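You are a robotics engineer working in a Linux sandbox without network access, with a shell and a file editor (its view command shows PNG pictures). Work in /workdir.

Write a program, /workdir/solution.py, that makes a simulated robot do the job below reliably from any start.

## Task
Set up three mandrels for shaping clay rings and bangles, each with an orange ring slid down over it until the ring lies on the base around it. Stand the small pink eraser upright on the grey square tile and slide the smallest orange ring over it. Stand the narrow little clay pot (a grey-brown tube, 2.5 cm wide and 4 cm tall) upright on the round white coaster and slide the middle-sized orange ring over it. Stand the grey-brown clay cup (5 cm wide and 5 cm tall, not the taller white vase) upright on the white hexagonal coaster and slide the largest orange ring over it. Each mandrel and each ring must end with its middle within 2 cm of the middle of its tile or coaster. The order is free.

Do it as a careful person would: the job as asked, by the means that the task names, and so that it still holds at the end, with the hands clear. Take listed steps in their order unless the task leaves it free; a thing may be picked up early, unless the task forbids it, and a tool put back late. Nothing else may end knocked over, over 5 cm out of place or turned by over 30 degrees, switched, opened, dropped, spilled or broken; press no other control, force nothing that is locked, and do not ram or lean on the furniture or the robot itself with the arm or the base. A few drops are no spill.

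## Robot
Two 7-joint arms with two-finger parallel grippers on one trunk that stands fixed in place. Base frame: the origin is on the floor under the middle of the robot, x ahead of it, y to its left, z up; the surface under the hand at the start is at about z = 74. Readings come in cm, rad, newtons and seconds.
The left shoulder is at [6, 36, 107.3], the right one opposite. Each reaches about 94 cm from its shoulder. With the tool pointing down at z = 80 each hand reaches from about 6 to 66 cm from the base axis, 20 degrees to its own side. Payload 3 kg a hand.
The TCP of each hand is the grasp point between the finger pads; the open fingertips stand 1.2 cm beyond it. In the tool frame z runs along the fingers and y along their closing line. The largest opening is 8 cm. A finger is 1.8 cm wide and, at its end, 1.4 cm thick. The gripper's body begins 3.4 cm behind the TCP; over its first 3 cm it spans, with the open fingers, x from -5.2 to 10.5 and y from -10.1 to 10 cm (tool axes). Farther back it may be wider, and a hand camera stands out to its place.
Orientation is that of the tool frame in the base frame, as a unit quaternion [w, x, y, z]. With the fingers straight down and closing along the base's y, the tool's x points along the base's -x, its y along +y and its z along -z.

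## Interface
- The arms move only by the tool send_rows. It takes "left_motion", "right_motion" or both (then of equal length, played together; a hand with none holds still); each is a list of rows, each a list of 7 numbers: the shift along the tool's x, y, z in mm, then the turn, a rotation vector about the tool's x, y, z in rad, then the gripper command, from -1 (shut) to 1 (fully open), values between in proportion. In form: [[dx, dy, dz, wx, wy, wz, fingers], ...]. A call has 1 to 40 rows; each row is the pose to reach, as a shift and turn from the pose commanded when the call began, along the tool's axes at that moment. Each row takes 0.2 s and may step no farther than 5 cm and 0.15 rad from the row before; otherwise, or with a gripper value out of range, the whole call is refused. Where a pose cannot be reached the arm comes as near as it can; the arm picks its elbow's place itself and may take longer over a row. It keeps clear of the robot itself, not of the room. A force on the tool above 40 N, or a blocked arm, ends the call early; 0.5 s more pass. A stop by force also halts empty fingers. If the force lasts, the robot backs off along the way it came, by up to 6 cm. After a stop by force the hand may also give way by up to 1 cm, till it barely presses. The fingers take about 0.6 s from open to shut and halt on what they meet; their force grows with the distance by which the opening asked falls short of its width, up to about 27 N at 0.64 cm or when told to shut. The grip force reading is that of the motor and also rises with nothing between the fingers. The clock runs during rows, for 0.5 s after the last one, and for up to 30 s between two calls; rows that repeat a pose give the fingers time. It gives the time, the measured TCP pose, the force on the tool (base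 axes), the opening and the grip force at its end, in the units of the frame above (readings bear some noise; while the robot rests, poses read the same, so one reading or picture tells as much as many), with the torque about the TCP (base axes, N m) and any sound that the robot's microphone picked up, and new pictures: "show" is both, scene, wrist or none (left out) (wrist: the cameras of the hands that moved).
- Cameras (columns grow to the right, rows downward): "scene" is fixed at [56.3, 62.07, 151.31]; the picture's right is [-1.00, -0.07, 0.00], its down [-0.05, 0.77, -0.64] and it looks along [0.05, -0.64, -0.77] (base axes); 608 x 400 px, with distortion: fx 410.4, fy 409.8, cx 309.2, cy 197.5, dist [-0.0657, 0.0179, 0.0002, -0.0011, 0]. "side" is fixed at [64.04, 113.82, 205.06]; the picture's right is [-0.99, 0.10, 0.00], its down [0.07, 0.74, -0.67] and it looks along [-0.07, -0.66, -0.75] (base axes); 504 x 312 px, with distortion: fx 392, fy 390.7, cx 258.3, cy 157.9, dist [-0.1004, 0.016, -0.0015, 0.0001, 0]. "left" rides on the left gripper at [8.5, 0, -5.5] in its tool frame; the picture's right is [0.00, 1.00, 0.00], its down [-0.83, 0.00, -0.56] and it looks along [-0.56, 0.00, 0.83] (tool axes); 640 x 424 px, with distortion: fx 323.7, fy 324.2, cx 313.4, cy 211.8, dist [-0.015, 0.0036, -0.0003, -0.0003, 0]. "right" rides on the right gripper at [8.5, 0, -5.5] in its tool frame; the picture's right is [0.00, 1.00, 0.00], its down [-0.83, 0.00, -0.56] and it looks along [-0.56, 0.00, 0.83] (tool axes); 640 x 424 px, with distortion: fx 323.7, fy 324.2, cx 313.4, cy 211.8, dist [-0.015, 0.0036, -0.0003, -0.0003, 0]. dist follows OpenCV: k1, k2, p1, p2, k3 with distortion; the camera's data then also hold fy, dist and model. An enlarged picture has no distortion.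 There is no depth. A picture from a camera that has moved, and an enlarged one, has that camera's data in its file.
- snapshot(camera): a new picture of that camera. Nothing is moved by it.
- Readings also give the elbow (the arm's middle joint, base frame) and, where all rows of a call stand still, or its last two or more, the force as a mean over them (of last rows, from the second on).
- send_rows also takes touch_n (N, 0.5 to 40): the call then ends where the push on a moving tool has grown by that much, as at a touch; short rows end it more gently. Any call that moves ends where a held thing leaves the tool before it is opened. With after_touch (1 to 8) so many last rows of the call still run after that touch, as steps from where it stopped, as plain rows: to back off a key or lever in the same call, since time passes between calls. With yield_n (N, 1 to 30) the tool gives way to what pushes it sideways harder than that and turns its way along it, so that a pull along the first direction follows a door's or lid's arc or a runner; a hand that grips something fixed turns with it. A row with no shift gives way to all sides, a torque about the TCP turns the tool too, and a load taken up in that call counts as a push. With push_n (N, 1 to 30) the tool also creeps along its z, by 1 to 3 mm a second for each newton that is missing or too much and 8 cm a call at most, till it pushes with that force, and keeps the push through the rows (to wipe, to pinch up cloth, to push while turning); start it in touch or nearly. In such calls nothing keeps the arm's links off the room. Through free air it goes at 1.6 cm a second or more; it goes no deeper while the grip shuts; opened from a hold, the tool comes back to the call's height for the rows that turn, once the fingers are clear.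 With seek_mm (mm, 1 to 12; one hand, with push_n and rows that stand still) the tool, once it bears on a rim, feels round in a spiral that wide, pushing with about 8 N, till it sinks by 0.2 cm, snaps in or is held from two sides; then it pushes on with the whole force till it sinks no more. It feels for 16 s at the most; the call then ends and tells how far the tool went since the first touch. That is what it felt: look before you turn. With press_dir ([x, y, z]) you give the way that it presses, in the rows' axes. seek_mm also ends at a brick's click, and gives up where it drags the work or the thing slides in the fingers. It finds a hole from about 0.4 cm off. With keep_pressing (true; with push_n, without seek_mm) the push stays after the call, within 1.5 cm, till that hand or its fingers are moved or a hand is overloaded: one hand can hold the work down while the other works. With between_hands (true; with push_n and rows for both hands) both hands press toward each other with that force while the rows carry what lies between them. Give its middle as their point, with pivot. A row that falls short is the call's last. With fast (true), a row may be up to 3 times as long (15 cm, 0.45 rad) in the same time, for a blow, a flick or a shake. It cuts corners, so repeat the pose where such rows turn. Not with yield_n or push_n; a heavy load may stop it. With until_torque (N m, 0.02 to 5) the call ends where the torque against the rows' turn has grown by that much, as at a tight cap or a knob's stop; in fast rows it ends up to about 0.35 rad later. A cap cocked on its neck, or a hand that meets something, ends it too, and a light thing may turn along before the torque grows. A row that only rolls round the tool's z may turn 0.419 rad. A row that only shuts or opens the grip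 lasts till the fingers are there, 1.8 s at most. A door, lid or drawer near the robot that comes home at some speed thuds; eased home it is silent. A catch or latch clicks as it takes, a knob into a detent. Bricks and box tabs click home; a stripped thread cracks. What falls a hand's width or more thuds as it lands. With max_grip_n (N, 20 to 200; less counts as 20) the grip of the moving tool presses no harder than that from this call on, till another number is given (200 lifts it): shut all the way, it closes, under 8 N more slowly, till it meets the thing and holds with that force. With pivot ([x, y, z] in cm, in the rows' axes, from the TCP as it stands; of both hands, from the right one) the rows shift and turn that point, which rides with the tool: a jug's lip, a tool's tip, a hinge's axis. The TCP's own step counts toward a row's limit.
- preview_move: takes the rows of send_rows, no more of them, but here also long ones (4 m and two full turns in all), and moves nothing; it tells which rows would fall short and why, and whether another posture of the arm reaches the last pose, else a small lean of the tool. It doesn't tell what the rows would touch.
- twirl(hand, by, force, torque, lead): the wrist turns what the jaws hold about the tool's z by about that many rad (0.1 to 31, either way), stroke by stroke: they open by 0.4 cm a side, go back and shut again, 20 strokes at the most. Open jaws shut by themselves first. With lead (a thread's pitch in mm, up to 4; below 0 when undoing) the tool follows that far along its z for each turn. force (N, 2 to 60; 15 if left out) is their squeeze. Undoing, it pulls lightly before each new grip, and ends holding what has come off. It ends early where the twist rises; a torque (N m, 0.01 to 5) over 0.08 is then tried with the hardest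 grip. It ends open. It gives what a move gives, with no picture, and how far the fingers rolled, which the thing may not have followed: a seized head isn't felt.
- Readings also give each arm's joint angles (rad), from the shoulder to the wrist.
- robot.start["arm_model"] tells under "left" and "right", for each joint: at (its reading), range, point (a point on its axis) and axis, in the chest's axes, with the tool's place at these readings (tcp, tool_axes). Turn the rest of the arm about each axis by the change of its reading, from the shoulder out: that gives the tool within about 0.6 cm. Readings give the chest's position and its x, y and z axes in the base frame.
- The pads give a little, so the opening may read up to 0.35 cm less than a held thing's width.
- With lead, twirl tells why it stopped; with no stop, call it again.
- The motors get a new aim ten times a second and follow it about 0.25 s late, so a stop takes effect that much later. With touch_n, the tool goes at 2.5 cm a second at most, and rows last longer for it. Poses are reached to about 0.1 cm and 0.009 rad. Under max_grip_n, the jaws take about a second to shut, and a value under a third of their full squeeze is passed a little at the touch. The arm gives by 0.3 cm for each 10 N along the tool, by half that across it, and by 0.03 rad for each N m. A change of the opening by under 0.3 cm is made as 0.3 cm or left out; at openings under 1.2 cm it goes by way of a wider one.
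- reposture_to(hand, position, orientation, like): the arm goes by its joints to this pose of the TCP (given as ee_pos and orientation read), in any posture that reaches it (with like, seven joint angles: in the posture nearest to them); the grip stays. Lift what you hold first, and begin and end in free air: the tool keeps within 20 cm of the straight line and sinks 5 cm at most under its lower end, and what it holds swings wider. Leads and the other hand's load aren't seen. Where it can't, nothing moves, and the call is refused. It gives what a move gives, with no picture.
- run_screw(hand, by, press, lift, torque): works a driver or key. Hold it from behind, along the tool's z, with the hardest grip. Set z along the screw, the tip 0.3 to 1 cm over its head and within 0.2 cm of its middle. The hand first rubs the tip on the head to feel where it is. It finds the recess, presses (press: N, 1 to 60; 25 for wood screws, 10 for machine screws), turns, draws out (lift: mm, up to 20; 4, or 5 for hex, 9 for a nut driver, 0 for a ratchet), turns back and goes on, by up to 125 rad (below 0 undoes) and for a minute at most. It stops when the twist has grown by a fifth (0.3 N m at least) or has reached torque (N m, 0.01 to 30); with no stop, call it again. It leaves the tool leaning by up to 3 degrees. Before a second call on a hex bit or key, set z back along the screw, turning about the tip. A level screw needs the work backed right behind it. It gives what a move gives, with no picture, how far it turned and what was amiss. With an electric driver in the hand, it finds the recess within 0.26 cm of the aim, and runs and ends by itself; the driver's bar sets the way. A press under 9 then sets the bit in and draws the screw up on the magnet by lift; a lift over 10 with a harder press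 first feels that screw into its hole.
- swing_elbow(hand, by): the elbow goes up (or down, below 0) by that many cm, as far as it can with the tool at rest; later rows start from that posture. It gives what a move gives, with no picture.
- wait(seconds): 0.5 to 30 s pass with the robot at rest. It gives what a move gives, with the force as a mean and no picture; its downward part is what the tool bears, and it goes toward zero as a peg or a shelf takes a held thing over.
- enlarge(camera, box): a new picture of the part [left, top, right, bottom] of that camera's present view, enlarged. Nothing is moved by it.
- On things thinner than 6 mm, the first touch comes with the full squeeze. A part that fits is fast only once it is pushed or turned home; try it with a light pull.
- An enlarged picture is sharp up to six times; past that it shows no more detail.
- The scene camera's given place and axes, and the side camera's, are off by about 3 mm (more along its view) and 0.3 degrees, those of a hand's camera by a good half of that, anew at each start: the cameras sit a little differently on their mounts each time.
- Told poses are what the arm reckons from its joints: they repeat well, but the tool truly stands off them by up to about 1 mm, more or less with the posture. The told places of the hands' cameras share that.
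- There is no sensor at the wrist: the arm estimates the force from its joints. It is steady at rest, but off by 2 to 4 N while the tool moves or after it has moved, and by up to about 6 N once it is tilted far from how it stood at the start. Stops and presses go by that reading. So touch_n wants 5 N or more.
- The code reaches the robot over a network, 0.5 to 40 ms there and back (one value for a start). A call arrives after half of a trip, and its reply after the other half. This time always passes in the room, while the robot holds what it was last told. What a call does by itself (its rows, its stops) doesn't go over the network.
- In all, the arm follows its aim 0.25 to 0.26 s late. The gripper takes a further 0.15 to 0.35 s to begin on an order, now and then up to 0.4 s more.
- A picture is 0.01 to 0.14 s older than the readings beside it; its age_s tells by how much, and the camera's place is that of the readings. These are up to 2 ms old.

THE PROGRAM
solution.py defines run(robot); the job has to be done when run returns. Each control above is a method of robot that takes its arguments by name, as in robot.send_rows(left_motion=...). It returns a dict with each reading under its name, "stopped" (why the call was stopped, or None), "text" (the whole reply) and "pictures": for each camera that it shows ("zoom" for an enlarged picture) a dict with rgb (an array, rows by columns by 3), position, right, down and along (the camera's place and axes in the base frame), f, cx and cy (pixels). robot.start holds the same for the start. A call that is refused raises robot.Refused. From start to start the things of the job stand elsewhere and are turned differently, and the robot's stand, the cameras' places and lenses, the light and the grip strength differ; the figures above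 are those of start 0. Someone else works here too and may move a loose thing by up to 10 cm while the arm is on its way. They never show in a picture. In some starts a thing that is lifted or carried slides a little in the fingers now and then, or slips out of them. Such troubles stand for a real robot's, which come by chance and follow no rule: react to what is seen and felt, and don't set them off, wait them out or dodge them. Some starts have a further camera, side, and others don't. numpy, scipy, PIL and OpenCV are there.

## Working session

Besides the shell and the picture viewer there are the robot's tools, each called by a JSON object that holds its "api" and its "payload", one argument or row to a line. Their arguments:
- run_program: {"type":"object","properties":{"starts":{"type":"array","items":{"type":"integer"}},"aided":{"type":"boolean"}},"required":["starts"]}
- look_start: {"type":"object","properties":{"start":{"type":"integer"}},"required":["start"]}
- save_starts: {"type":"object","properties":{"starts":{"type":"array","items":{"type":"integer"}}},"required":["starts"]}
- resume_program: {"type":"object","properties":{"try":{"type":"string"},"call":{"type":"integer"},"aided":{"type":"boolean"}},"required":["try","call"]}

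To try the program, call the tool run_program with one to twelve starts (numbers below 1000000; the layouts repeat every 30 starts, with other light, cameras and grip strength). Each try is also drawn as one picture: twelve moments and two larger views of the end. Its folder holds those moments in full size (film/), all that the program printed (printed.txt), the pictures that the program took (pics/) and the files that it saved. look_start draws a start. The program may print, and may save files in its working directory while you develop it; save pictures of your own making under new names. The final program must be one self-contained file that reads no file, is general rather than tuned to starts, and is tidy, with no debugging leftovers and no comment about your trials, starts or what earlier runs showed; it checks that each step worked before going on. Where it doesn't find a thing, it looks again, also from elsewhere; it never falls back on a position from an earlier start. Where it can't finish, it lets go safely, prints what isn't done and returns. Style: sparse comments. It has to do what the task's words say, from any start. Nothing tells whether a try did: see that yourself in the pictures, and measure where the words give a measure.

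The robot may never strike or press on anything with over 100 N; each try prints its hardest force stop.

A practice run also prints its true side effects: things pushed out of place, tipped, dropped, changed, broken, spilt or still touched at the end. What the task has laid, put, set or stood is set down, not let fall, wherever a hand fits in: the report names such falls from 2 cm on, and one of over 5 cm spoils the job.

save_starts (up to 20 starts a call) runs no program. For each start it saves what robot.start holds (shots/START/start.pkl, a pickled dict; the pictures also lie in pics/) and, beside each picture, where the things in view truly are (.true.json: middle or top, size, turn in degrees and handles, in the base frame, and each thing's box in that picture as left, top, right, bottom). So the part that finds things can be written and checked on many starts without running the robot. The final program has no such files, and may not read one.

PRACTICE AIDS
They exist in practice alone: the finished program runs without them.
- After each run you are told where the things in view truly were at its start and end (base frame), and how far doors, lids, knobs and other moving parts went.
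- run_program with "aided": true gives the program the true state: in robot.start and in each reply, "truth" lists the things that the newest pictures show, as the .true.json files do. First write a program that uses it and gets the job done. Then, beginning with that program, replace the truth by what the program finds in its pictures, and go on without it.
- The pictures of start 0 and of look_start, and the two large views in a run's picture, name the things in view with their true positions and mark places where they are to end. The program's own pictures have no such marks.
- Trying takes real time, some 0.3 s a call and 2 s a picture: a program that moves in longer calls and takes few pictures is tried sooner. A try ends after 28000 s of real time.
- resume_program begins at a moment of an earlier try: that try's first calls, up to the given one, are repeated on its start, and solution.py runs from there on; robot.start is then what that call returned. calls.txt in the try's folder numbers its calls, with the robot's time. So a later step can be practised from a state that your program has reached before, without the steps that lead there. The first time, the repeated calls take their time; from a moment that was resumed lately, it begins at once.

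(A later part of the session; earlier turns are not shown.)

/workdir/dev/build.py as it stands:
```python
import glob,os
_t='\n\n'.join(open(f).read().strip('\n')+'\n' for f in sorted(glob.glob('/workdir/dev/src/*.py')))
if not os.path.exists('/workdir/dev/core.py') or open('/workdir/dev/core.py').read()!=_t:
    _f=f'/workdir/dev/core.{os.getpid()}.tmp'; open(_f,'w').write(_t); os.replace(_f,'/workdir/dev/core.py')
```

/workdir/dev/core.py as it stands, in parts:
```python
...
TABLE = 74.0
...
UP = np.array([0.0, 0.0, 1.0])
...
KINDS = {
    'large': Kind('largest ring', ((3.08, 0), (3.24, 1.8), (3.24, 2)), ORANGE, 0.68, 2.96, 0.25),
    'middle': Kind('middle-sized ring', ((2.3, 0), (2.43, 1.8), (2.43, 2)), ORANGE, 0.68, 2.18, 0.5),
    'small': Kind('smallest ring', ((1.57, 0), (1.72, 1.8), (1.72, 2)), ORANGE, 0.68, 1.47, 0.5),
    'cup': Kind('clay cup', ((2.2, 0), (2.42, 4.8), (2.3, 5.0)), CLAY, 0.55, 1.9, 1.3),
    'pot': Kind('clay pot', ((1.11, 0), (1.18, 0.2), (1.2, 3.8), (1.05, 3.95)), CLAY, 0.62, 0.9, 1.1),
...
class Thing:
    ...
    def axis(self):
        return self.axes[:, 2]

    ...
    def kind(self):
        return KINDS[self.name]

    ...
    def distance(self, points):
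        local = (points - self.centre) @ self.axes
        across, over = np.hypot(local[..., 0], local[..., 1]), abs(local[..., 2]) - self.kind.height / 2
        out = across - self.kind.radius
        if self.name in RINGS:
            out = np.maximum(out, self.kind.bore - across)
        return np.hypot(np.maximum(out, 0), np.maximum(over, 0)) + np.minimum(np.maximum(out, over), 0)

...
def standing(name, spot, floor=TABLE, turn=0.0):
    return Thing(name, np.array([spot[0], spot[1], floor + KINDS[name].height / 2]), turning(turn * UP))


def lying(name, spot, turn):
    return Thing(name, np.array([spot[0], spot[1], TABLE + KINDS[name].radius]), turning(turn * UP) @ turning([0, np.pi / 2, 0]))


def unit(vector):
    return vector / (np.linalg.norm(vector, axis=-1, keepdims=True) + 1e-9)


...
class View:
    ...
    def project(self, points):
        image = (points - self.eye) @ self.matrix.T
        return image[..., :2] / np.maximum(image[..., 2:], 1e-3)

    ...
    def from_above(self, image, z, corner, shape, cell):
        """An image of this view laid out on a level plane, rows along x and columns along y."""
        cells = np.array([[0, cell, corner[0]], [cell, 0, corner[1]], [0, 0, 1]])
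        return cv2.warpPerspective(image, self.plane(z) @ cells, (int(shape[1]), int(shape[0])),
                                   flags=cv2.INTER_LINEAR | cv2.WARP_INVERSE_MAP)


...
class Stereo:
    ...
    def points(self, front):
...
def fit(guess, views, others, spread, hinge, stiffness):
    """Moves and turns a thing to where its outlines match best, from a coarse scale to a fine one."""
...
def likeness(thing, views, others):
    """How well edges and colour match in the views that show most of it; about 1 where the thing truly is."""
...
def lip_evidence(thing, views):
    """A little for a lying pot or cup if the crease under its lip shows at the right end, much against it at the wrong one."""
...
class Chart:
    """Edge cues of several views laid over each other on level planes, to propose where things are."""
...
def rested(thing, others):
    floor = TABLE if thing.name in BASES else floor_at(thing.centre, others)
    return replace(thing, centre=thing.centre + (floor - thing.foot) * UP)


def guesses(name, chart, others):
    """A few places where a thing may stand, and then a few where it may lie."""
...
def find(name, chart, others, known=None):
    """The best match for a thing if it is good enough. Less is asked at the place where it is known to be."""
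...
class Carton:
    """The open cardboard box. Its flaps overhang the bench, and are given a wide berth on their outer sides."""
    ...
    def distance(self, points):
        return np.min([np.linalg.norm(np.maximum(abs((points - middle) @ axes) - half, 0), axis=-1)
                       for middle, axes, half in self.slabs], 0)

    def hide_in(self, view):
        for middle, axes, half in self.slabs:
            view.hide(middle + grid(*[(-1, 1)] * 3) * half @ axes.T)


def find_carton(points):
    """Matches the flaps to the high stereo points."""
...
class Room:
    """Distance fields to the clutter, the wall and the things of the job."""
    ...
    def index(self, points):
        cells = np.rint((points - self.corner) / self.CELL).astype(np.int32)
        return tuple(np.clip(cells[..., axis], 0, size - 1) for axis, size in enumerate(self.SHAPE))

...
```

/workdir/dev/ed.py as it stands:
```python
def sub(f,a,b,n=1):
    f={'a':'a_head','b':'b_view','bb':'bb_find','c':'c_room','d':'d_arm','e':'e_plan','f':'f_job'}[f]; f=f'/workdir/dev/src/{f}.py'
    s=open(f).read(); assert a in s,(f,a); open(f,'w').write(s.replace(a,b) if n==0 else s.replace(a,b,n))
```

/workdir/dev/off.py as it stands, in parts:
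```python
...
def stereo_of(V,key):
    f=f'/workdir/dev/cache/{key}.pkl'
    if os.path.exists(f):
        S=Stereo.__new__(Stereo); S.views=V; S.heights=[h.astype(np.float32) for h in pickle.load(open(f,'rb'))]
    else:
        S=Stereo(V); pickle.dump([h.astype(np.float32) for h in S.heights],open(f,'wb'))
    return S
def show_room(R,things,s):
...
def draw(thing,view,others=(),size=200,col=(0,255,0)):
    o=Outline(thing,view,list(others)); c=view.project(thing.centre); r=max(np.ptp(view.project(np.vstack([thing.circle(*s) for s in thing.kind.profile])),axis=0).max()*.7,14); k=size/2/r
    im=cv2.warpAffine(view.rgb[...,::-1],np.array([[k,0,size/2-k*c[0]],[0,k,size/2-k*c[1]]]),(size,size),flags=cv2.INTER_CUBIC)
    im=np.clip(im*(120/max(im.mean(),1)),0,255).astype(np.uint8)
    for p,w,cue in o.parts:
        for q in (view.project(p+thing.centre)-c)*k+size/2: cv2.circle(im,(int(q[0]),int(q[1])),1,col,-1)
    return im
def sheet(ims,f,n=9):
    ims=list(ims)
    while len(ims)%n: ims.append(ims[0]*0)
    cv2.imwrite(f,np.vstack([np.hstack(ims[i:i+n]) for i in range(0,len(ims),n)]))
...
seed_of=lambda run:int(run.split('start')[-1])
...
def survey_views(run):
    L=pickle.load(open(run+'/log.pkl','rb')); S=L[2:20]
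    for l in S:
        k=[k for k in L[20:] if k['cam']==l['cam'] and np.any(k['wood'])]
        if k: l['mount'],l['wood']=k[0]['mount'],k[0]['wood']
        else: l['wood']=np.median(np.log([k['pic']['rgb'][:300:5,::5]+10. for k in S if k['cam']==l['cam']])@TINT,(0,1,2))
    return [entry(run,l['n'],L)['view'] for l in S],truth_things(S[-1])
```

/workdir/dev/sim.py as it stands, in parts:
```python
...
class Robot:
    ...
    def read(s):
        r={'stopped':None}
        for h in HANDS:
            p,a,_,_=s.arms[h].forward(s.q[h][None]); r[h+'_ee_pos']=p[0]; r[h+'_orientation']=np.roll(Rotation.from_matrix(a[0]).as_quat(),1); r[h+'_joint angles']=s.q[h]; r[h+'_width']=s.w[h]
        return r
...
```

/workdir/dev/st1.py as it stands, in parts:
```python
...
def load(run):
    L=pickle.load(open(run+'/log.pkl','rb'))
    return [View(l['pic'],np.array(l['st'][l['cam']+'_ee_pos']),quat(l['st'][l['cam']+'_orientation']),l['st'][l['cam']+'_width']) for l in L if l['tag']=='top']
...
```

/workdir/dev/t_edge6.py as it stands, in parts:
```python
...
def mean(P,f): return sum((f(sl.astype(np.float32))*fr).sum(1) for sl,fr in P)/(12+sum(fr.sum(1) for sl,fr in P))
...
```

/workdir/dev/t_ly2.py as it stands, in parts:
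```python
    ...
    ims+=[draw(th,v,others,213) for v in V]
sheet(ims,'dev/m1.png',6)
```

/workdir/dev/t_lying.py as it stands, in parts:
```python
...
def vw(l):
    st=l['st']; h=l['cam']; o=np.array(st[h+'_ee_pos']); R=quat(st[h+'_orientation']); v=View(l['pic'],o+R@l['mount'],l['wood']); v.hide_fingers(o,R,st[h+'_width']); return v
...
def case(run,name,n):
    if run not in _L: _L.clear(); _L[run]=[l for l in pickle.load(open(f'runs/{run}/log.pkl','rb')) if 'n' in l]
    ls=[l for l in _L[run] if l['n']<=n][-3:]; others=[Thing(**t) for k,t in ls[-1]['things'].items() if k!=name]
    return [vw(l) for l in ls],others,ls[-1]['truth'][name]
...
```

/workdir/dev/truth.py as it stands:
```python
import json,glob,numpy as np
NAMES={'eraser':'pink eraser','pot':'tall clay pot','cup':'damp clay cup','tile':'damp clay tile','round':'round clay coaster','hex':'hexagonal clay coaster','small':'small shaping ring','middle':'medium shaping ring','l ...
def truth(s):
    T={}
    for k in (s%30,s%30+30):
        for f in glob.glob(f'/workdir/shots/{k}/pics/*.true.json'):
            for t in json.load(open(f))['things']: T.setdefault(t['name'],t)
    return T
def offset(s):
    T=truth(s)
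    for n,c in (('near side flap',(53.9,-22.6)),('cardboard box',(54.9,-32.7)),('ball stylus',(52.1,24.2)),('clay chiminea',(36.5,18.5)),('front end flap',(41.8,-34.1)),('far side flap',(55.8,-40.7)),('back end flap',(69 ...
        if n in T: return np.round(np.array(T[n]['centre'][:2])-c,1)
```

View /workdir/runs/032_start531/film.png

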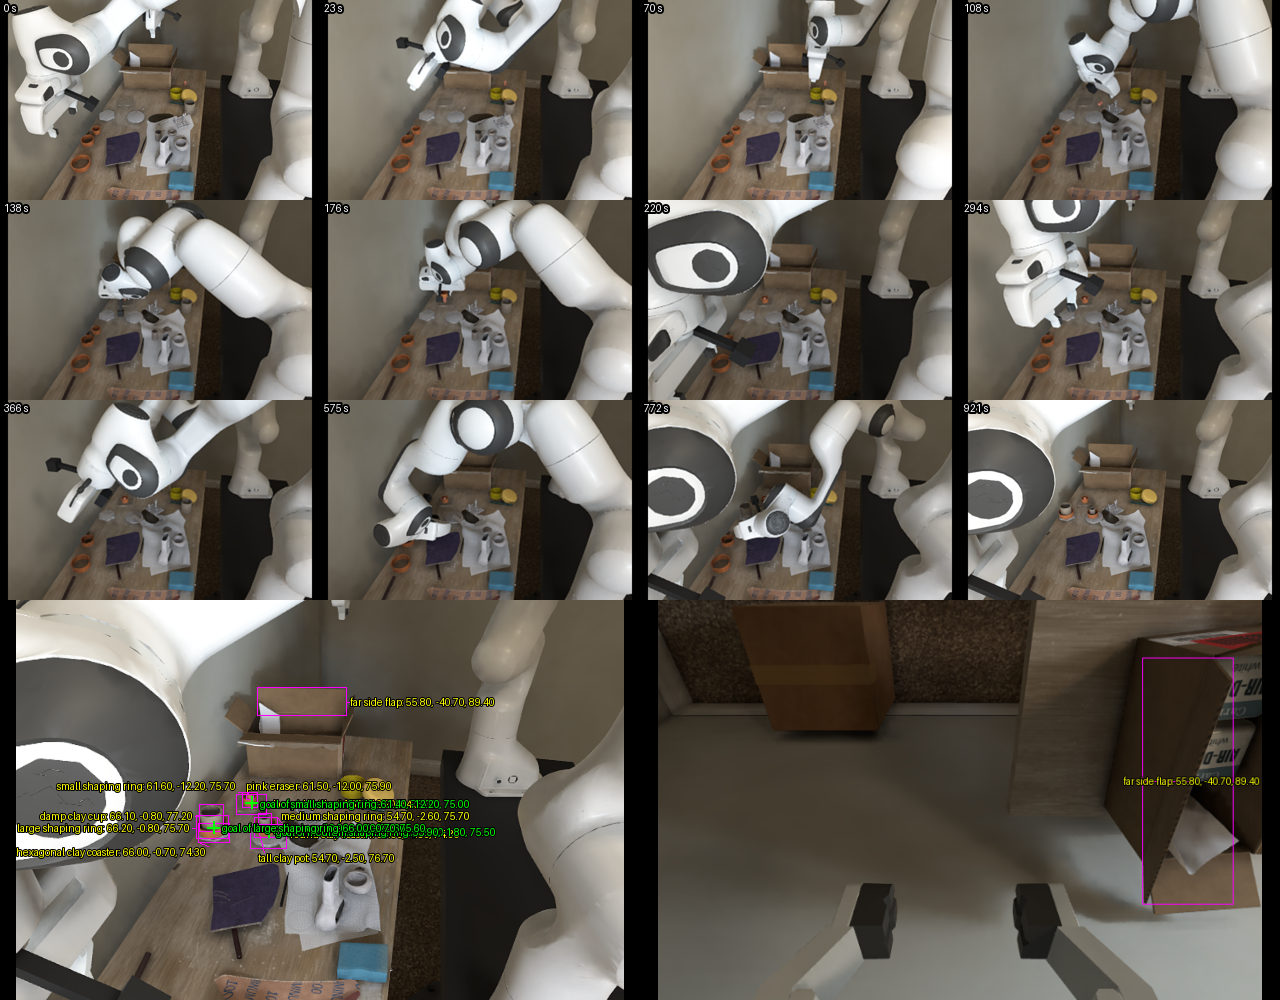

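```bash
cd /workdir; sed -n 60,200p dev/off.py; cat > dev/t_alt.py <<'EOF'
from off import *
run='runs/'+sys.argv[1]; V,T=survey_views(run); V=V[:18]; s=seed_of(run); S=stereo_of(V,'r'+run[5:]); E=70+offset(s)[0]; P=S.points(E-44); c=find_carton(P)
R=Room(E,S,P,c,T.values()); im=show_room(R,T,s)
c=np.array([float(x) for x in sys.argv[2:4]]+[76]); ims=[]
for v in V:
    p=v.project(c)
    if unit(c-v.eye)@v.matrix[2]>.6 and 20<p[0]<620 and 20<p[1]<404:
        k=3; ims.append(cv2.warpAffine(v.rgb[...,::-1],np.array([[k,0,190-k*p[0]],[0,k,190-k*p[1]]]),(384,384),flags=cv2.INTER_CUBIC))
print(len(ims)); ims=[np.clip(i*(120/i.mean()),0,255).astype(np.uint8) for i in ims[:4]]; ims+=[ims[0]*0]*(4-len(ims))
cv2.imwrite('dev/m1.png',np.hstack([np.vstack([im,np.hstack(ims[:2])]),np.vstack(ims[2:4])]))
solid=R.clutter==0; H=np.where(solid.any(-1),(60-solid[...,::-1].argmax(-1))*.5,0); i,j,_=R.index(c); print(H[i-12:i+13:2,j-12:j+13:2])
near=P[(abs(P[:,:2]-c[:2])<5).all(1)]; print(np.histogram(near[:,2]-74,np.arange(0,10,.5))[0])
EOF
python3 dev/t_alt.py 032_start531 32 -3; grep -l altar -r shots/*/pics/*.true.json | head -3
```

```text
    cv2.imwrite(f,np.vstack([np.hstack(ims[i:i+n]) for i in range(0,len(ims),n)]))
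import copy
def calibrate(L):
    for h in HANDS:
        S=[l for l in L[2:20] if l['cam']==h]; l=S[-1]
        m=copy.copy(l['view']); m.log=np.mean([k['view'].log for k in S],0); m.free=np.ones_like(m.free); m.cue_maps={}
        d=pad_shift(m,*l['tool'],np.mean([k['st'][h+'_width'] for k in S]))@l['tool'][1]
        wood=np.median(np.log([k['pic']['rgb'][:300:5,::5]+10. for k in S])@TINT,(0,1,2))
        for k in L:
            if k['cam']==h: k['view'].eye=k['view'].eye+k['tool'][1]@d; k['view'].wood=wood; k['d']=d
    return L
RUNS=sorted(glob.glob('/workdir/runs/009_start*')+glob.glob('/workdir/runs/010_start*'))
seed_of=lambda run:int(run.split('start')[-1])
def entry(run,n,L=None):
    L=L or pickle.load(open(run+'/log.pkl','rb'))
    l=[l for l in L if l.get('n',0)<=n][-1]; st=l['st']; h=l['cam']; o,a=np.array(st[h+'_ee_pos']),quat(st[h+'_orientation']); l['tool']=(o,a)
    v=View(l['pic'],o+a@l['mount'],l['wood']); v.hide_fingers(o,a,st[h+'_width']); l['view']=v
    return l
def survey_views(run):
    L=pickle.load(open(run+'/log.pkl','rb')); S=L[2:20]
    for l in S:
        k=[k for k in L[20:] if k['cam']==l['cam'] and np.any(k['wood'])]
        if k: l['mount'],l['wood']=k[0]['mount'],k[0]['wood']
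        else: l['wood']=np.median(np.log([k['pic']['rgb'][:300:5,::5]+10. for k in S if k['cam']==l['cam']])@TINT,(0,1,2))
    return [entry(run,l['n'],L)['view'] for l in S],truth_things(S[-1])
9
[[0.  0.  0.  0.  0.  0.  0.  0.  0.  0.  0.  0.  0. ]
 [0.  0.  0.  0.  0.  0.  0.  0.  0.  0.  0.  0.  0. ]
 [0.  0.  0.  0.  0.  0.  0.  0.  0.  0.  0.  0.  0. ]
 [0.  0.  0.  0.  0.  0.  0.  0.  0.  0.  0.  0.  0. ]
 [0.  0.  0.  0.  0.  0.  0.  1.5 1.5 0.  0.  0.  0. ]
 [0.  0.  0.  0.  0.  0.  0.  1.5 1.5 1.5 0.  0.  0. ]
 [0.  0.  0.  0.  0.  0.  1.5 1.5 1.5 1.5 0.  0.  0. ]
 [0.  0.  0.  0.  0.  1.5 1.5 1.5 1.5 1.5 0.  0.  0. ]
 [0.  0.  0.  0.  1.5 1.5 1.5 1.5 1.5 1.5 0.  0.  0. ]
 [0.  0.  0.  0.  1.5 1.5 0.  1.5 0.  0.  0.  0.  0. ]
 [0.  0.  0.  0.  0.  1.5 0.  0.  0.  0.  0.  0.  1.5]
 [0.  0.  0.  0.  0.  0.  0.  0.  0.  0.  0.  0.  1.5]
 [0.  0.  0.  0.  0.  0.  0.  0.  0.  0.  0.  0.  0. ]]
[12080  4855   325    83    15    16    27     1     0     0     0     0     0     0     0     0     0     0     0]
```

View /workdir/dev/m1.png

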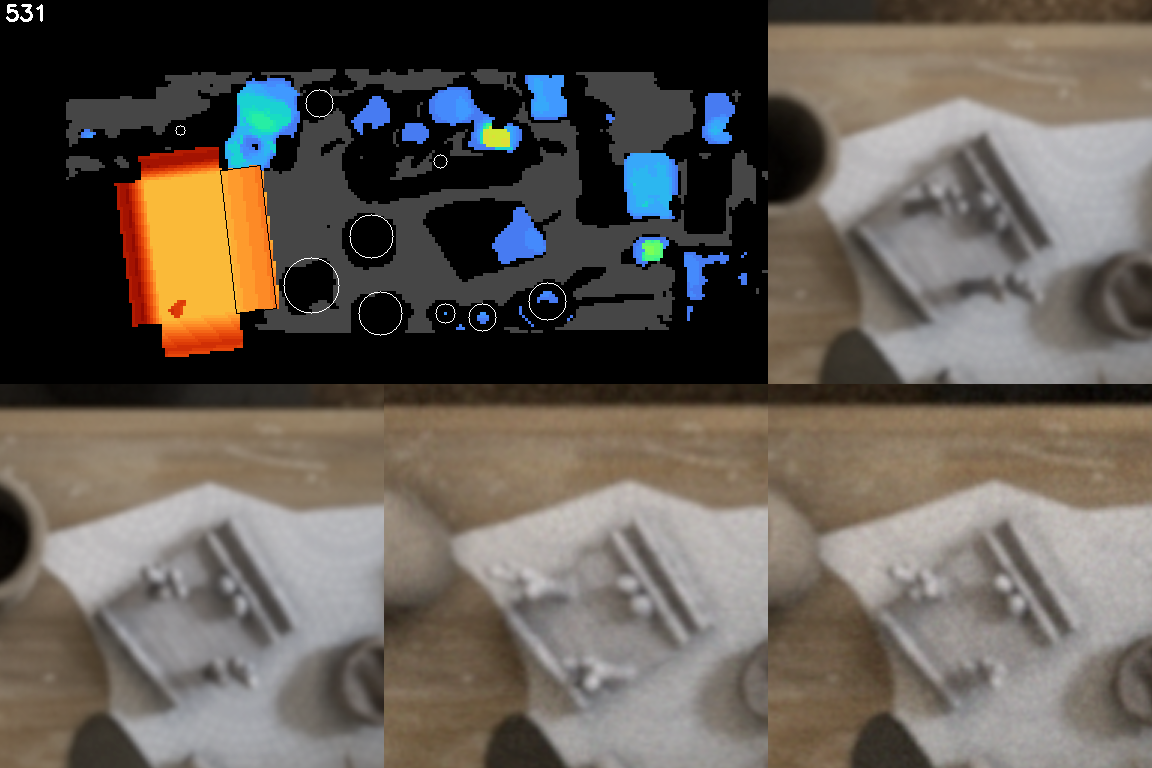

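```bash
cd /workdir; python3 - <<'EOF'
import json,glob,sys
sys.path.insert(0,'dev')
from truth import offset
import numpy as np
seen={}
for f in glob.glob('shots/*/pics/*.true.json'):
    s=int(f.split('/')[1]); d=json.load(open(f)); d=d if isinstance(d,list) else d.get('things',d)
    for t in d:
        if 'centre' in t and t['name'] not in seen: seen[t['name']]=(np.round(np.array(t['centre'][:2])-offset(s),1),t['centre'][2],t.get('size'))
for k,v in sorted(seen.items(),key=lambda kv:kv[1][0][1]):
    if v[0][1]<46: print(k,*v)
EOF
```

```text
far side flap [ 55.8 -40.7] 89.4 None
packing paper [ 63.7 -34.2] 81.2 None
front end flap [ 41.8 -34.1] 89.2 None
cardboard box [ 54.9 -32.7] 80.2 [13.6, 24.2, 12.4]
clay pack [ 56.1 -32.5] 77.4 [12.5, 7.5, 6.0]
back end flap [ 69.2 -31.1] 88.3 None
near side flap [ 53.9 -22.6] 87.1 None
yellow slip cup [ 38.5 -22.1] 75.6 [6.2, 6.0, 3.3]
round sponge [ 32.1 -19.7] 76.6 None
pink eraser [ 50.  -16.1] 75.2 [1.7, 1.7, 2.4]
green clay shaper [ 36.1 -15.9] 74.5 [12.8, 1.1, 1.1]
damp clay tile [ 63.9 -13.9] 74.3 [6.9, 6.9, 0.7]
damp clay cup [ 31. -11.] 76.6 [5.0, 4.9, 5.1]
clay crumb [51.6 -9.7] 74.3 [0.6, 0.6, 0.5]
steel pottery rib [42.5 -3.9] 74.1 [7.4, 10.5, 0.1]
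hexagonal clay coaster [63.3 -2.2] 74.3 [7.6, 6.7, 0.7]
round clay coaster [53.   0.5] 74.3 [7.6, 7.7, 0.7]
small shaping ring [65.6  6.5] 75.0 [3.4, 3.4, 2.0]
clay stopper [31.1  7.3] 74.8 [1.8, 1.9, 1.3]
tall clay pot [43.  10.4] 76.1 [2.5, 2.5, 4.0]
clay pinch bowl [31.7 11.2] 75.1 [5.9, 5.8, 2.0]
steel modelling tool [45.6 13.1] 74.3 [9.0, 0.5, 0.5]
paper towel [35.6 14.6] 74.0 None
sandpaper [52.8 16.9] 74.5 None
large shaping ring [67.3 17.6] 75.0 [6.4, 6.4, 2.0]
clay chiminea [36.5 18.5] 79.2 [8.5, 4.8, 10.2]
ball stylus [52.1 24.2] 74.5 [12.8, 1.0, 1.0]
sanding sponge [29.3 27.2] 75.3 None
medium shaping ring [56.3 34.9] 75.0 [4.8, 4.8, 2.0]
emery cloth [39.1 35. ] 74.3 None
maroon paint brush [63.1 39.9] 74.5 [15.8, 1.0, 1.0]
pink sponge [45.  43.5] 75.6 None
rubber stamp [55.5 44.5] 77.7 [6.0, 3.0, 7.4]
```

```bash
cd /workdir; python3 - <<'EOF'
import pickle,glob,sys
sys.path.insert(0,'dev')
from truth import offset
import numpy as np
seen={}
import json
for f in glob.glob('runs/03*/pics/*.true.json')+glob.glob('runs/028*/pics/*.true.json'):
    s=int(f.split('/')[1].split('start')[1]); d=json.load(open(f)); d=d if isinstance(d,list) else d.get('things',d)
    for t in d:
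        if 'centre' in t and t['name'] not in seen: seen[t['name']]=(np.round(np.array(t['centre'][:2])-offset(s),1),t['centre'][2],t.get('size'))
for k,v in sorted(seen.items(),key=lambda kv:kv[1][0][1]):
    if -12<v[0][1]<20: print(k,*v)
print(len(seen))
EOF
cat > dev/t_tri.py <<'EOF'
from off import *
run='runs/032_start531'; V,T=survey_views(run); V=V[:18]
ims=[]
for z in (76,77,78,79,80,81):
    tot=0;n=0
    for v in V:
        f=v.from_above(v.free,z,(27,-8),(250,250),.04)[...,None]; tot=tot+v.from_above(v.rgb.astype(np.float32),z,(27,-8),(250,250),.04)*f; n=n+f
    im=tot/np.maximum(n,1); im=np.clip((im-im.mean())*3+120,0,255).astype(np.uint8)[...,::-1].copy(); cv2.putText(im,str(z),(5,20),0,.7,(0,255,0),2); ims.append(im)
sheet(ims,'dev/m1.png',6)
EOF
python3 dev/t_tri.py
```

```text
0
```

View /workdir/dev/m1.png

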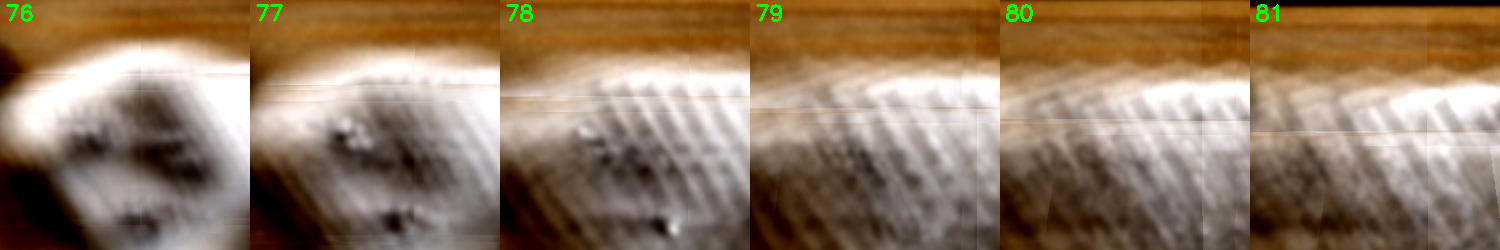

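```bash
cd /workdir; python3 - <<'EOF'
import sys; sys.path.insert(0,'dev')
from ed import sub
sub('c', '''        """For each column, the height from which up all is at least this far from anything."""
        blocked = self.field < reach
''', '''        """For each column, the height from which up all is at least this far from anything, or from thin parts unseen on clutter."""
        blocked = self.field < reach
        blocked[..., :int((4 + reach) / self.CELL)] |= self.clutter[..., :1] < reach
''')
EOF
grep -h -E "find (pot|cup|eraser) 3" runs/032_start{402,531,536,544}/log.txt /dev/null | wc -l; grep -E "find (pot|cup|eraser) 3" runs/032_start{402,531,536,544}/log.txt | sed 's/runs.032_start//; s/.log.txt://; s/  */ /g; s/, /,/g' | cut -c1-150
```

```text
28
402[93 143s] find eraser 3 eraser@[43.25,-10.21,74.86] ax[0.53,-0.85,0.0] like 0.96 ERR [-0.05,0.09,0.06] tilt 90/90 dir -58/31.0
402[220 383s] find pot 3 pot@[35.56,5.21,75.27] ax[1.0,-0.05,0.04] like 0.85 ERR [-0.04,0.01,-0.03] tilt 88/89 dir -3/90.0
402[250 429s] find pot 3 pot@[40.95,4.73,75.21] ax[0.81,-0.59,0.0] like 0.80 ERR [-0.05,0.13,0.01] tilt 90/90 dir -36/52.0
402[327 537s] find cup 3 cup@[38.89,-8.11,76.48] ax[0.83,0.56,-0.02] like 0.89 ERR [-0.21,0.09,0.18] tilt 91/90 dir 34/125.0
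402[350 573s] find cup 3 cup@[41.76,-5.57,76.5] like 0.85 ERR [0.06,0.13,-0.1] tilt 0/2
531[69 111s] find eraser 3 eraser@[54.11,-11.65,74.89] ax[0.34,0.94,0.03] like 0.92 ERR [0.11,-0.05,0.09] tilt 88/90 dir 70/-20.0
531[142 211s] find pot 3 None MISS 
531[213 326s] find pot 3 None MISS 
531[328 513s] find cup 3 cup@[60.62,-3.66,76.56] ax[0.66,0.75,0.06] like 0.60 ERR [0.12,-0.06,0.16] tilt 87/88 dir 49/126.0
531[328 513s] find pot 3 pot@[51.68,0.51,75.99] ax[0.82,-0.56,0.05] like 0.72 ERR [-0.02,0.01,0.09] tilt 87/87 dir -34/-121.0
531[381 642s] find cup 3 cup@[59.76,-0.17,76.5] ax[-0.2,-0.98,0.03] like 0.80 ERR [0.06,0.03,0.1] tilt 88/88 dir -102/169.0
536[68 109s] find eraser 3 eraser@[47.78,0.66,74.9] ax[0.49,0.87,-0.04] like 0.95 ERR [-0.02,-0.14,0.1] tilt 92/90 dir 61/152.0
536[145 245s] find pot 3 pot@[40.79,14.02,75.23] ax[0.59,0.81,-0.01] like 0.83 ERR [-0.01,-0.08,0.03] tilt 91/90 dir 54/-36.0
536[169 282s] find pot 3 None MISS 
536[287 479s] find cup 3 cup@[53.33,10.18,76.64] ax[0.07,-0.99,0.09] like 0.78 ERR [0.03,-0.02,0.14] tilt 85/85 dir -86/-10.0
536[287 479s] find pot 3 None MISS 
536[426 701s] find cup 3 cup@[38.62,1.39,76.46] ax[-0.76,0.66,0.02] like 1.04 ERR [0.02,-0.01,0.06] tilt 89/87 dir 139/-135.0
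536[426 701s] find pot 3 None MISS 
536[486 803s] find cup 3 cup@[55.27,14.45,76.43] ax[0.84,0.54,-0.01] like 0.88 ERR [-0.03,-0.05,0.03] tilt 90/88 dir 33/110.0
536[486 803s] find pot 3 None MISS 
544[101 171s] find pot 3 pot@[58.29,7.04,75.34] ax[-0.21,-0.97,0.08] like 0.77 ERR [-0.11,0.04,0.14] tilt 86/89 dir -102/151.0
544[101 171s] find eraser 3 None MISS 
544[176 297s] find eraser 3 eraser@[69.17,-11.03,74.86] ax[0.11,-0.99,-0.0] like 1.00 ERR [0.07,-0.03,0.06] tilt 90/90 dir -84/-175.0
544[263 455s] find pot 3 pot@[58.34,7.03,75.36] ax[-0.21,-0.98,0.08] like 0.80 ERR [-0.06,0.03,0.16] tilt 85/89 dir -102/151.0
544[326 577s] find pot 3 pot@[58.18,-1.32,75.26] ax[0.79,0.61,0.03] like 0.73 ERR [-0.02,0.08,0.06] tilt 88/89 dir 38/-55.0
544[395 672s] find cup 3 cup@[58.02,-2.02,76.43] ax[0.99,-0.12,-0.01] like 0.78 ERR [-0.08,-0.02,0.03] tilt 90/88 dir -7/-93.0
544[453 770s] find cup 3 cup@[68.79,-1.49,76.5] like 0.93 ERR [-0.11,0.01,-0.7] tilt 0/2
544[453 770s] find eraser 3 eraser@[70.19,-4.85,75.9] like 1.23 ERR [-0.01,0.05,-0.0] tilt 0/0
```

```bash
cd /workdir; cat > dev/t_ly5.py <<'EOF'
from t_lying import *
CASES2=[('032_start531','pot',142,-38),('032_start531','pot',213,-33),('032_start531','pot',328,-33),('032_start536','pot',169,None),('032_start544','eraser',101,None),('032_start544','pot',326,38),('032_start544','cup',395,-7),('032_start531','cup',381,-102),('032_start402','pot',250,-36)]
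if __name__=='__main__':
  ims=[]
  for run,name,n,d in CASES2:
    V,others,t=case(run,name,n); out=[]
    d=t['yaw']+90 if d is None else d
    for dd in (d,d+180):
        th=lying(name,t['centre'],np.radians(dd)); th.centre[2]=max(t['centre'][2],th.centre[2]-.05); th=fit(th,V,others,[.3,.3,.1,.06],UP,(.03,.03,1,.09)); out+=[likeness(th,V,others),lip_evidence(th,V)]
        if dd==d: ims+=[draw(th,v,others,140) for v in V]
    ch=Chart(V,np.array(t['centre'][:2])+[1,1],15); G=[g for g in guesses(name,ch,others) if not g.upright]; g=min(G,key=lambda g:np.linalg.norm(g.centre[:2]-t['centre'][:2])+2*(1-g.axis[:2]@[np.cos(np.radians(d)),np.sin(np.radians(d))])) if G else None
    r=find(name,ch,others); ang=lambda x:round((np.degrees(np.arctan2(x.axis[1],x.axis[0]))-d+180)%360-180)
    print(run[-3:],name,n,t['centre'],t['tilt'],np.round(out,2),'guess',g and ((g.centre-t['centre']).round(1),ang(g)),'found',r and ((r.centre-t['centre']).round(1),ang(r),round(np.degrees(np.arccos(r.axis[2])))))
  sheet(ims,'dev/m1.png',9)
EOF
python3 dev/t_ly5.py
```

```text
531 pot 142 [47.4, 2.7, 75.2] 89 [ 0.63 -0.01  0.4  -0.33] guess (array([-0.1, -0.4,  0. ]), 2) found None
531 pot 213 [51.7, 0.5, 75.9] 87 [ 0.6   0.03  0.34 -0.1 ] guess (array([ 0.1, -0.2, -0. ]), -3) found None
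531 pot 328 [51.7, 0.5, 75.9] 87 [ 0.91  0.07  0.69 -0.64] guess (array([-0.4,  0.4, -0.7]), -3) found (array([-0. ,  0. ,  0.1]), -1, 87)
536 pot 169 [47.2, 7.5, 75.9] 89 [ 0.65 -0.    0.4  -0.24] guess (array([ 0.5,  0.2, -0. ]), 3) found None
544 eraser 101 [37.2, -19.8, 75.2] 0 [0. 0. 0. 0.] guess (array([-1. , 14.4, -0.3]), 22) found None
544 pot 326 [58.2, -1.4, 75.2] 89 [ 0.82  0.09  0.88 -0.75] guess (array([0.1, 0.2, 0. ]), -2) found (array([-0. ,  0.1,  0.1]), 0, 88)
544 cup 395 [58.1, -2.0, 76.4] 88 [ 0.85  0.02  0.53 -0.49] guess (array([ 0.2, -0.2,  0. ]), -5) found (array([-0.1, -0. ,  0. ]), 0, 90)
531 cup 381 [59.7, -0.2, 76.4] 88 [ 0.85  0.08  0.59 -0.55] guess (array([0.1, 0.3, 0. ]), -6) found (array([0.1, 0. , 0.1]), 0, 88)
402 pot 250 [41.0, 4.6, 75.2] 90 [ 0.8   0.05  0.65 -0.6 ] guess (array([ 0.1, -0.1,  0. ]), 0) found (array([-0. ,  0.1,  0. ]), 0, 90)
```

View /workdir/dev/m1.png

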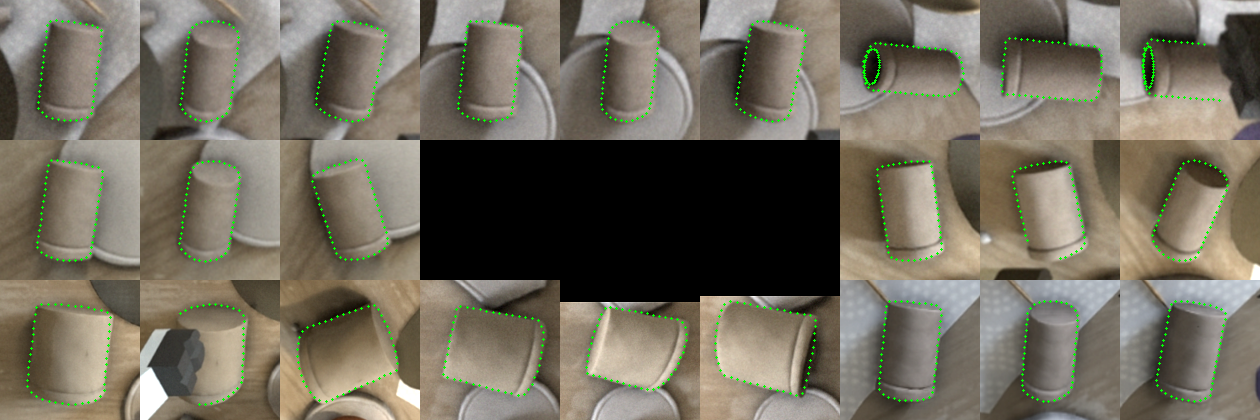

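```bash
cd /workdir; cat > dev/t_fp2.py <<'EOF'
from t_lying import *
runs=sys.argv[1:]
for run in runs:
    txt=open(f'runs/{run}/log.txt').read(); ns=sorted({int(n) for n in re.findall(r'\[(\d+) \d+s\]\s+find \w+ 3 ',txt)})
    for n in ns:
        out=[]
        for name in MANDRELS:
            V,others,t=case(run,name,n)
            if name==MANDRELS[0]:
                c=np.mean([v.eye[:2] for v in V],0); ch=Chart(V,c,15); V0=V
            V=V0; best=[(0,None),(0,None)]
            rivals=[o for o in others if o.name in RINGS+MANDRELS]
            for g in guesses(name,ch,others):
                if g.upright: continue
                th=fit(rested(g,others),V,others,[.3,.3,.1,.06],UP,(.03,.03,1,.09))
                if likeness(th,V,others)>.5: th=fit(th,V,others,[.2,.2,.2,.15],unit(np.cross(UP,th.axis)),(.03,.03,.1,.5))
                w=likeness(th,V,others)+lip_evidence(th,V)
                if not all(o.distance(th.centre)>th.kind.radius/2 for o in rivals): continue
                true=np.linalg.norm(th.centre[:2]-t['centre'][:2])<2.5+th.kind.radius
                if w>best[int(true)][0]: best[int(true)]=(w,th)
            out.append(f"{name} F {best[0][0]:.2f}{(best[0][1].centre[:2]-offset(seed_of(run))).round() if best[0][0]>.45 else ''}"+(f" T {best[1][0]:.2f}/{t['tilt']}" if best[1][0] and t['tilt']>30 else ''))
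        print(run[-3:],n,' | '.join(out),flush=True)
EOF
(python3 dev/t_fp2.py 032_start402 032_start531 026_start400 026_start403 > /tmp/a.txt & python3 dev/t_fp2.py 032_start536 032_start544 026_start409 028_start521 028_start523 > /tmp/b.txt; wait); cat /tmp/a.txt /tmp/b.txt
```

```text
402 93 eraser F 0.00 T 1.04/90 | pot F 0.49[35. -3.] | cup F 0.73[40.  0.]
402 220 eraser F 0.14 | pot F 0.51[31. 12.] T 0.96/89 | cup F 0.27
402 250 eraser F 0.03 | pot F 0.65[37.  4.] T 0.86/90 | cup F 0.49[47.  6.]
402 327 eraser F 0.00 | pot F 0.60[44. -6.] | cup F 0.56[34. -3.] T 1.13/90
402 350 eraser F 0.00 | pot F 0.50[35. -3.] | cup F 0.45[ 50. -14.]
531 69 eraser F 0.05 T 0.94/90 | pot F 0.38 | cup F 0.97[ 47. -32.]
531 142 eraser F 0.00 | pot F 0.61[33.  7.] T 0.61/89 | cup F 0.44
531 213 eraser F 0.00 | pot F 0.35 T 0.66/87 | cup F 0.43
531 328 eraser F 0.00 | pot F 0.42 T 0.97/87 | cup F 0.68[48. -9.] T 0.75/88
531 381 eraser F 0.27 | pot F 0.27 T 0.99/87 | cup F 0.36 T 1.00/88
531 502 eraser F 0.08 | pot F 0.31 | cup F 0.22
400 64 eraser F 0.16 T 1.02/90 | pot F 0.37 | cup F 0.49[35. -4.]
400 83 eraser F 0.00 T 1.08/90 | pot F 0.31 | cup F 0.37
400 134 eraser F 0.24 | pot F 0.52[ 59. -14.] | cup F 0.30
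400 176 eraser F 0.05 | pot F 0.50[36.  5.] T 0.95/89 | cup F 0.64[34. -1.]
400 224 eraser F 0.48[55.  0.] | pot F 0.51[36.  5.] | cup F 0.37
400 249 eraser F 0.00 | pot F 0.51[59. -6.] | cup F 0.44 T 0.93/90
400 276 eraser F 0.00 | pot F 0.39 | cup F 0.55[45. -3.] T 1.00/90
400 338 eraser F 0.18 | pot F 0.29 | cup F 0.60[48. 26.]
403 68 eraser F 0.15 T 0.97/90 | pot F 0.46[ 59. -30.] | cup F 0.86[ 55. -31.]
403 142 eraser F 0.34 | pot F 0.36 | cup F 0.33
403 188 eraser F 0.06 | pot F 0.67[36.  5.] T 0.91/75 | cup F 0.48[34. -2.]
403 210 eraser F 0.02 | pot F 0.59[36.  5.] T 1.06/75 | cup F 0.42
403 235 eraser F 0.00 | pot F 0.44 T 0.88/75 | cup F 0.58[45. -3.]
403 282 eraser F 0.08 | pot F 0.49[46. 20.] | cup F 0.43
403 344 eraser F 0.12 | pot F 0.48[ 52. -10.] | cup F 0.34 T 0.93/89
403 365 eraser F 0.00 | pot F 0.59[47. 10.] | cup F 0.32 T 0.96/89
403 435 eraser F 0.00 | pot F 0.50[ 63. -15.] | cup F 0.13
403 446 eraser F 0.00 | pot F 0.39 | cup F 0.34 T 0.15/36
403 457 eraser F 0.00 | pot F 0.36 | cup F 0.34 T 0.29/36
403 515 eraser F 0.15 | pot F 0.39 | cup F 0.65[48. 25.]
536 68 eraser F 0.03 T 0.98/90 | pot F 0.33 | cup F 0.59[ 58. -15.]
536 145 eraser F 0.00 | pot F 0.42 T 0.81/90 | cup F 0.48[45. -3.]
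536 169 eraser F 0.00 | pot F 0.39 T 0.64/89 | cup F 0.55[35. -3.]
536 287 eraser F 0.03 | pot F 0.54[48.  9.] T 0.74/89 | cup F 0.28 T 0.97/85
536 426 eraser F 0.00 | pot F 0.08 T 0.40/89 | cup F 0.27 T 1.12/87
536 486 eraser F 0.00 | pot F 0.42 T 0.63/89 | cup F 0.27 T 1.02/88
544 101 eraser F 0.02 | pot F 0.51[36.  5.] T 0.97/89 | cup F 0.29
544 176 eraser F 0.00 T 1.08/90 | pot F 0.60[ 53. -30.] | cup F 0.85[ 55. -31.]
544 263 eraser F 0.10 | pot F 0.63[36.  5.] T 0.65/89 | cup F 0.35
544 326 eraser F 0.21 | pot F 0.20 T 0.93/89 | cup F 0.32
544 395 eraser F 0.26 | pot F 0.39 | cup F 0.34 T 0.87/88
544 453 eraser F 0.08 | pot F 0.39 | cup F 0.22
409 50 eraser F 0.00 | pot F 0.37 | cup F 0.43
409 78 eraser F 0.00 T 1.03/67 | pot F 0.48[ 58. -14.] | cup F 0.38
409 97 eraser F 0.00 T 1.02/67 | pot F 0.29 | cup F 0.50[ 59. -11.]
409 145 eraser F 0.30 | pot F 0.47[ 60. -10.] | cup F 0.72[45. -3.]
409 188 eraser F 0.23 | pot F 0.42 T 1.13/89 | cup F 0.62[48. 25.]
409 234 eraser F 0.15 | pot F 0.45 | cup F 0.72[52. 28.]
409 279 eraser F 0.00 | pot F 0.60[ 47. -13.] | cup F 0.77[ 47. -32.] T 0.96/88
409 351 eraser F 0.00 | pot F 0.55[56. -9.] | cup F 0.41
409 407 eraser F 0.19 | pot F 0.44 | cup F 0.83[49. 25.]
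521 60 eraser F 0.00 | pot F 0.53[ 65. -21.] | cup F 0.61[ 40. -13.]
523 105 eraser F 0.01 | pot F 0.39 | cup F 0.42
```

```bash
cd /workdir; python3 - <<'EOF'
import sys; sys.path.insert(0,'dev')
from ed import sub
sub('bb', '''        groups += [[standing(name, (0, 0), TABLE + KINDS['tile'].height)],
                   [lying(name, (0, 0), turn) for turn in np.radians(range(0, 180, 12))]]
''', '''        raised = TABLE + KINDS['tile'].height
        groups.append([standing(name, (0, 0), raised)])
        groups.extend([lying(name, (0, 0), floor, turn) for turn in np.radians(range(0, 180, 12))] for floor in (TABLE, raised))
''')
sub('a', '''def lying(name, spot, turn):
    return Thing(name, np.array([spot[0], spot[1], TABLE + KINDS[name].radius]),''', '''def lying(name, spot, floor=TABLE, turn=0.0):
    return Thing(name, np.array([spot[0], spot[1], floor + KINDS[name].radius]),''')
sub('e', "[lying(name, spot, turn) for turn", "[lying(name, spot, TABLE, turn) for turn")
EOF
sed -i 's/lying(name,t\[.centre.\],np.radians(dd))/lying(name,t["centre"],TABLE,np.radians(dd))/' dev/t_lying.py dev/t_ly5.py; grep -n "lying(" dev/*.py | grep -v core.py | cut -c1-140
cat > dev/t_ly6.py <<'EOF'
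from t_lying import *
for run,name,n,d in [('032_start536','pot',217,-39),('032_start536','pot',261,-39),('032_start536','pot',336,-39),('032_start531','pot',261,-33),('032_start531','pot',301,-33),('032_start531','pot',188,-38)][int(sys.argv[1])::2]:
    L=[l for l in pickle.load(open(f'runs/{run}/log.pkl','rb')) if 'n' in l and l['n']<=n][-18:]; V=[vw(l) for l in L]; l=L[-1]
    others=[Thing(**t) for k,t in l['things'].items() if k!=name]; t=l['truth'][name]; out=[]
    for dd in (d,d+180):
        th=lying(name,t['centre'],TABLE,np.radians(dd)); th.centre[2]=t['centre'][2]; th=fit(th,V,others,[.3,.3,.1,.06],UP,(.03,.03,1,.09)); out+=[likeness(th,V,others),lip_evidence(th,V)]
    ch=Chart(V,(70+offset(seed_of(run))[0]-23,0),(24,60)); t0=time.time(); G=[g for g in guesses(name,ch,others) if not g.upright]; g=min(G,key=lambda g:np.linalg.norm(g.centre[:2]-t['centre'][:2]))
    r=find(name,ch,others); ang=lambda x:round((np.degrees(np.arctan2(x.axis[1],x.axis[0]))-d+180)%360-180)
    print(run[-3:],name,n,t['centre'],t['yaw'],np.round(out,2),'guess',(g.centre-t['centre']).round(1),ang(g),'found',r and ((r.centre-t['centre']).round(1),ang(r)),round(time.time()-t0))
EOF
python3 dev/build.py; (python3 dev/t_ly6.py 0 & python3 dev/t_ly6.py 1; wait)
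```

```text
dev/stress.py:12:            out+=[(g,m,g.poses[0,4]) for g in P.grasps(h,lying(m,spot,turn=np.random.rand()*6))]
dev/t_lie.py:13:            if k==0 and seed%30==29: th=lying(name,(32.4,-33.2),-1.9); break
dev/t_lie.py:14:            th=lying(name,spot,rng.uniform(0,6.28))
dev/t_ly2.py:5:    V,others,t=case(run,name,n); th=lying(name,t['centre'],np.radians(d)); th.centre[2]=max(t['centre'][2],th.centre[2]-.05);
dev/t_ly3.py:5:    ch=Chart(V,np.array(t['centre'][:2])+[1,1],15); shapes=[lying(name,(0,0),turn) for turn in np.radians(range(0,180,12))]
dev/t_ly5.py:9:        th=lying(name,t["centre"],TABLE,np.radians(dd)); th.centre[2]=max(t['centre'][2],th.centre[2]-.05); th=fit(th,V,other
dev/t_lying.py:17:        th=lying(name,t["centre"],TABLE,np.radians(dd)); th.centre[2]=max(t['centre'][2],th.centre[2]-.05); th=fit(th,V,ot
536 pot 217 [47.2, 7.5, 75.9] -129.0 [ 0.74 -0.05  0.39 -0.2 ] guess [-0.2  0.  -0. ] -177 found None 10
536 pot 336 [47.2, 7.5, 75.9] -129.0 [ 0.7  -0.04  0.4  -0.21] guess [-0.2 -0.2 -0. ] -177 found None 10
531 pot 301 [51.7, 0.5, 75.9] -121.0 [ 0.79 -0.07  0.54 -0.05] guess [-0.1 -0.1 -0. ] 177 found None 10
536 pot 261 [47.2, 7.5, 75.9] -129.0 [ 0.77 -0.06  0.41 -0.23] guess [-0.1  0.  -0. ] -177 found None 11
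531 pot 261 [51.7, 0.5, 75.9] -121.0 [ 0.77 -0.11  0.48 -0.04] guess [-0.1 -0.1 -0. ] 177 found None 10
531 pot 188 [47.4, 2.7, 75.2] -129.0 [ 0.88 -0.03  0.57 -0.19] guess [-0.1 -0.   0. ] -178 found (array([-0.1, -0.1,  0. ]), 0) 11
```

```bash
cd /workdir; cat > dev/t_fp3.py <<'EOF'
from t_lying import *
for run in sys.argv[1:]:
    V,T=survey_views('runs/'+run); s=seed_of(run); E=70+offset(s)[0]; out=[]
    car=Carton(*(np.array([54.9,-32.7])+offset(s)),np.radians(6))
    for v in V: car.hide_in(v)
    ch=Chart(V,(E-23,0),(24,60))
    for name in MANDRELS:
        others=[t for k,t in T.items() if k!=name]+[car]; best=(0,None); rivals=[o for o in others if o.name not in BASES]
        for g in guesses(name,ch,others):
            if g.upright or np.linalg.norm(g.centre[:2]-T[name].centre[:2])<5: continue
            th=fit(rested(g,others),V,others,[.3,.3,.1,.06],UP,(.03,.03,1,.09))
            if likeness(th,V,others)>.5: th=fit(th,V,others,[.2,.2,.2,.15],unit(np.cross(UP,th.axis)),(.03,.03,.1,.5))
            w=likeness(th,V,others)+lip_evidence(th,V)
            if all(o.distance(th.centre)>th.kind.radius/2 for o in rivals) and w>best[0]: best=(w,th)
        out.append(f"{name} F {best[0]:.2f}{(best[1].centre[:2]-offset(s)).round() if best[0]>.4 else ''}")
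    print(run[-3:],' | '.join(out),flush=True)
EOF
(python3 dev/t_fp3.py 032_start402 032_start531 026_start400 026_start403 028_start518 028_start527 028_start505 > /tmp/a.txt & python3 dev/t_fp3.py 032_start536 032_start544 026_start409 028_start521 028_start523 028_start517 028_start515 > /tmp/b.txt; wait); cat /tmp/a.txt /tmp/b.txt
```

```text
402 eraser F 0.33 | pot F 0.66[32. 12.] | cup F 0.34
531 eraser F 0.25 | pot F 0.61[32. 12.] | cup F 0.30
400 eraser F 0.25 | pot F 0.58[32. 12.] | cup F 0.51[64. 56.]
403 eraser F 0.29 | pot F 0.59[32. 12.] | cup F 0.42[64. 51.]
518 eraser F 0.37 | pot F 0.59[32. 12.] | cup F 0.44[64. 26.]
527 eraser F 0.26 | pot F 0.61[31. 12.] | cup F 0.32
505 eraser F 0.47[ 64. -10.] | pot F 0.51[31. 12.] | cup F 0.56[32. 10.]
536 eraser F 0.36 | pot F 0.59[31. 12.] | cup F 0.47[64. 26.]
544 eraser F 0.21 | pot F 0.41[33.  7.] | cup F 0.57[32. 10.]
409 eraser F 0.25 | pot F 0.51[32. 12.] | cup F 0.49[32. 10.]
521 eraser F 0.36 | pot F 0.59[32. 12.] | cup F 0.41[64. 27.]
523 eraser F 0.33 | pot F 0.62[31. 12.] | cup F 0.40
517 eraser F 0.51[ 67. -13.] | pot F 0.53[31. 12.] | cup F 0.63[32. 10.]
515 eraser F 0.24 | pot F 0.63[31. 12.] | cup F 0.40
```

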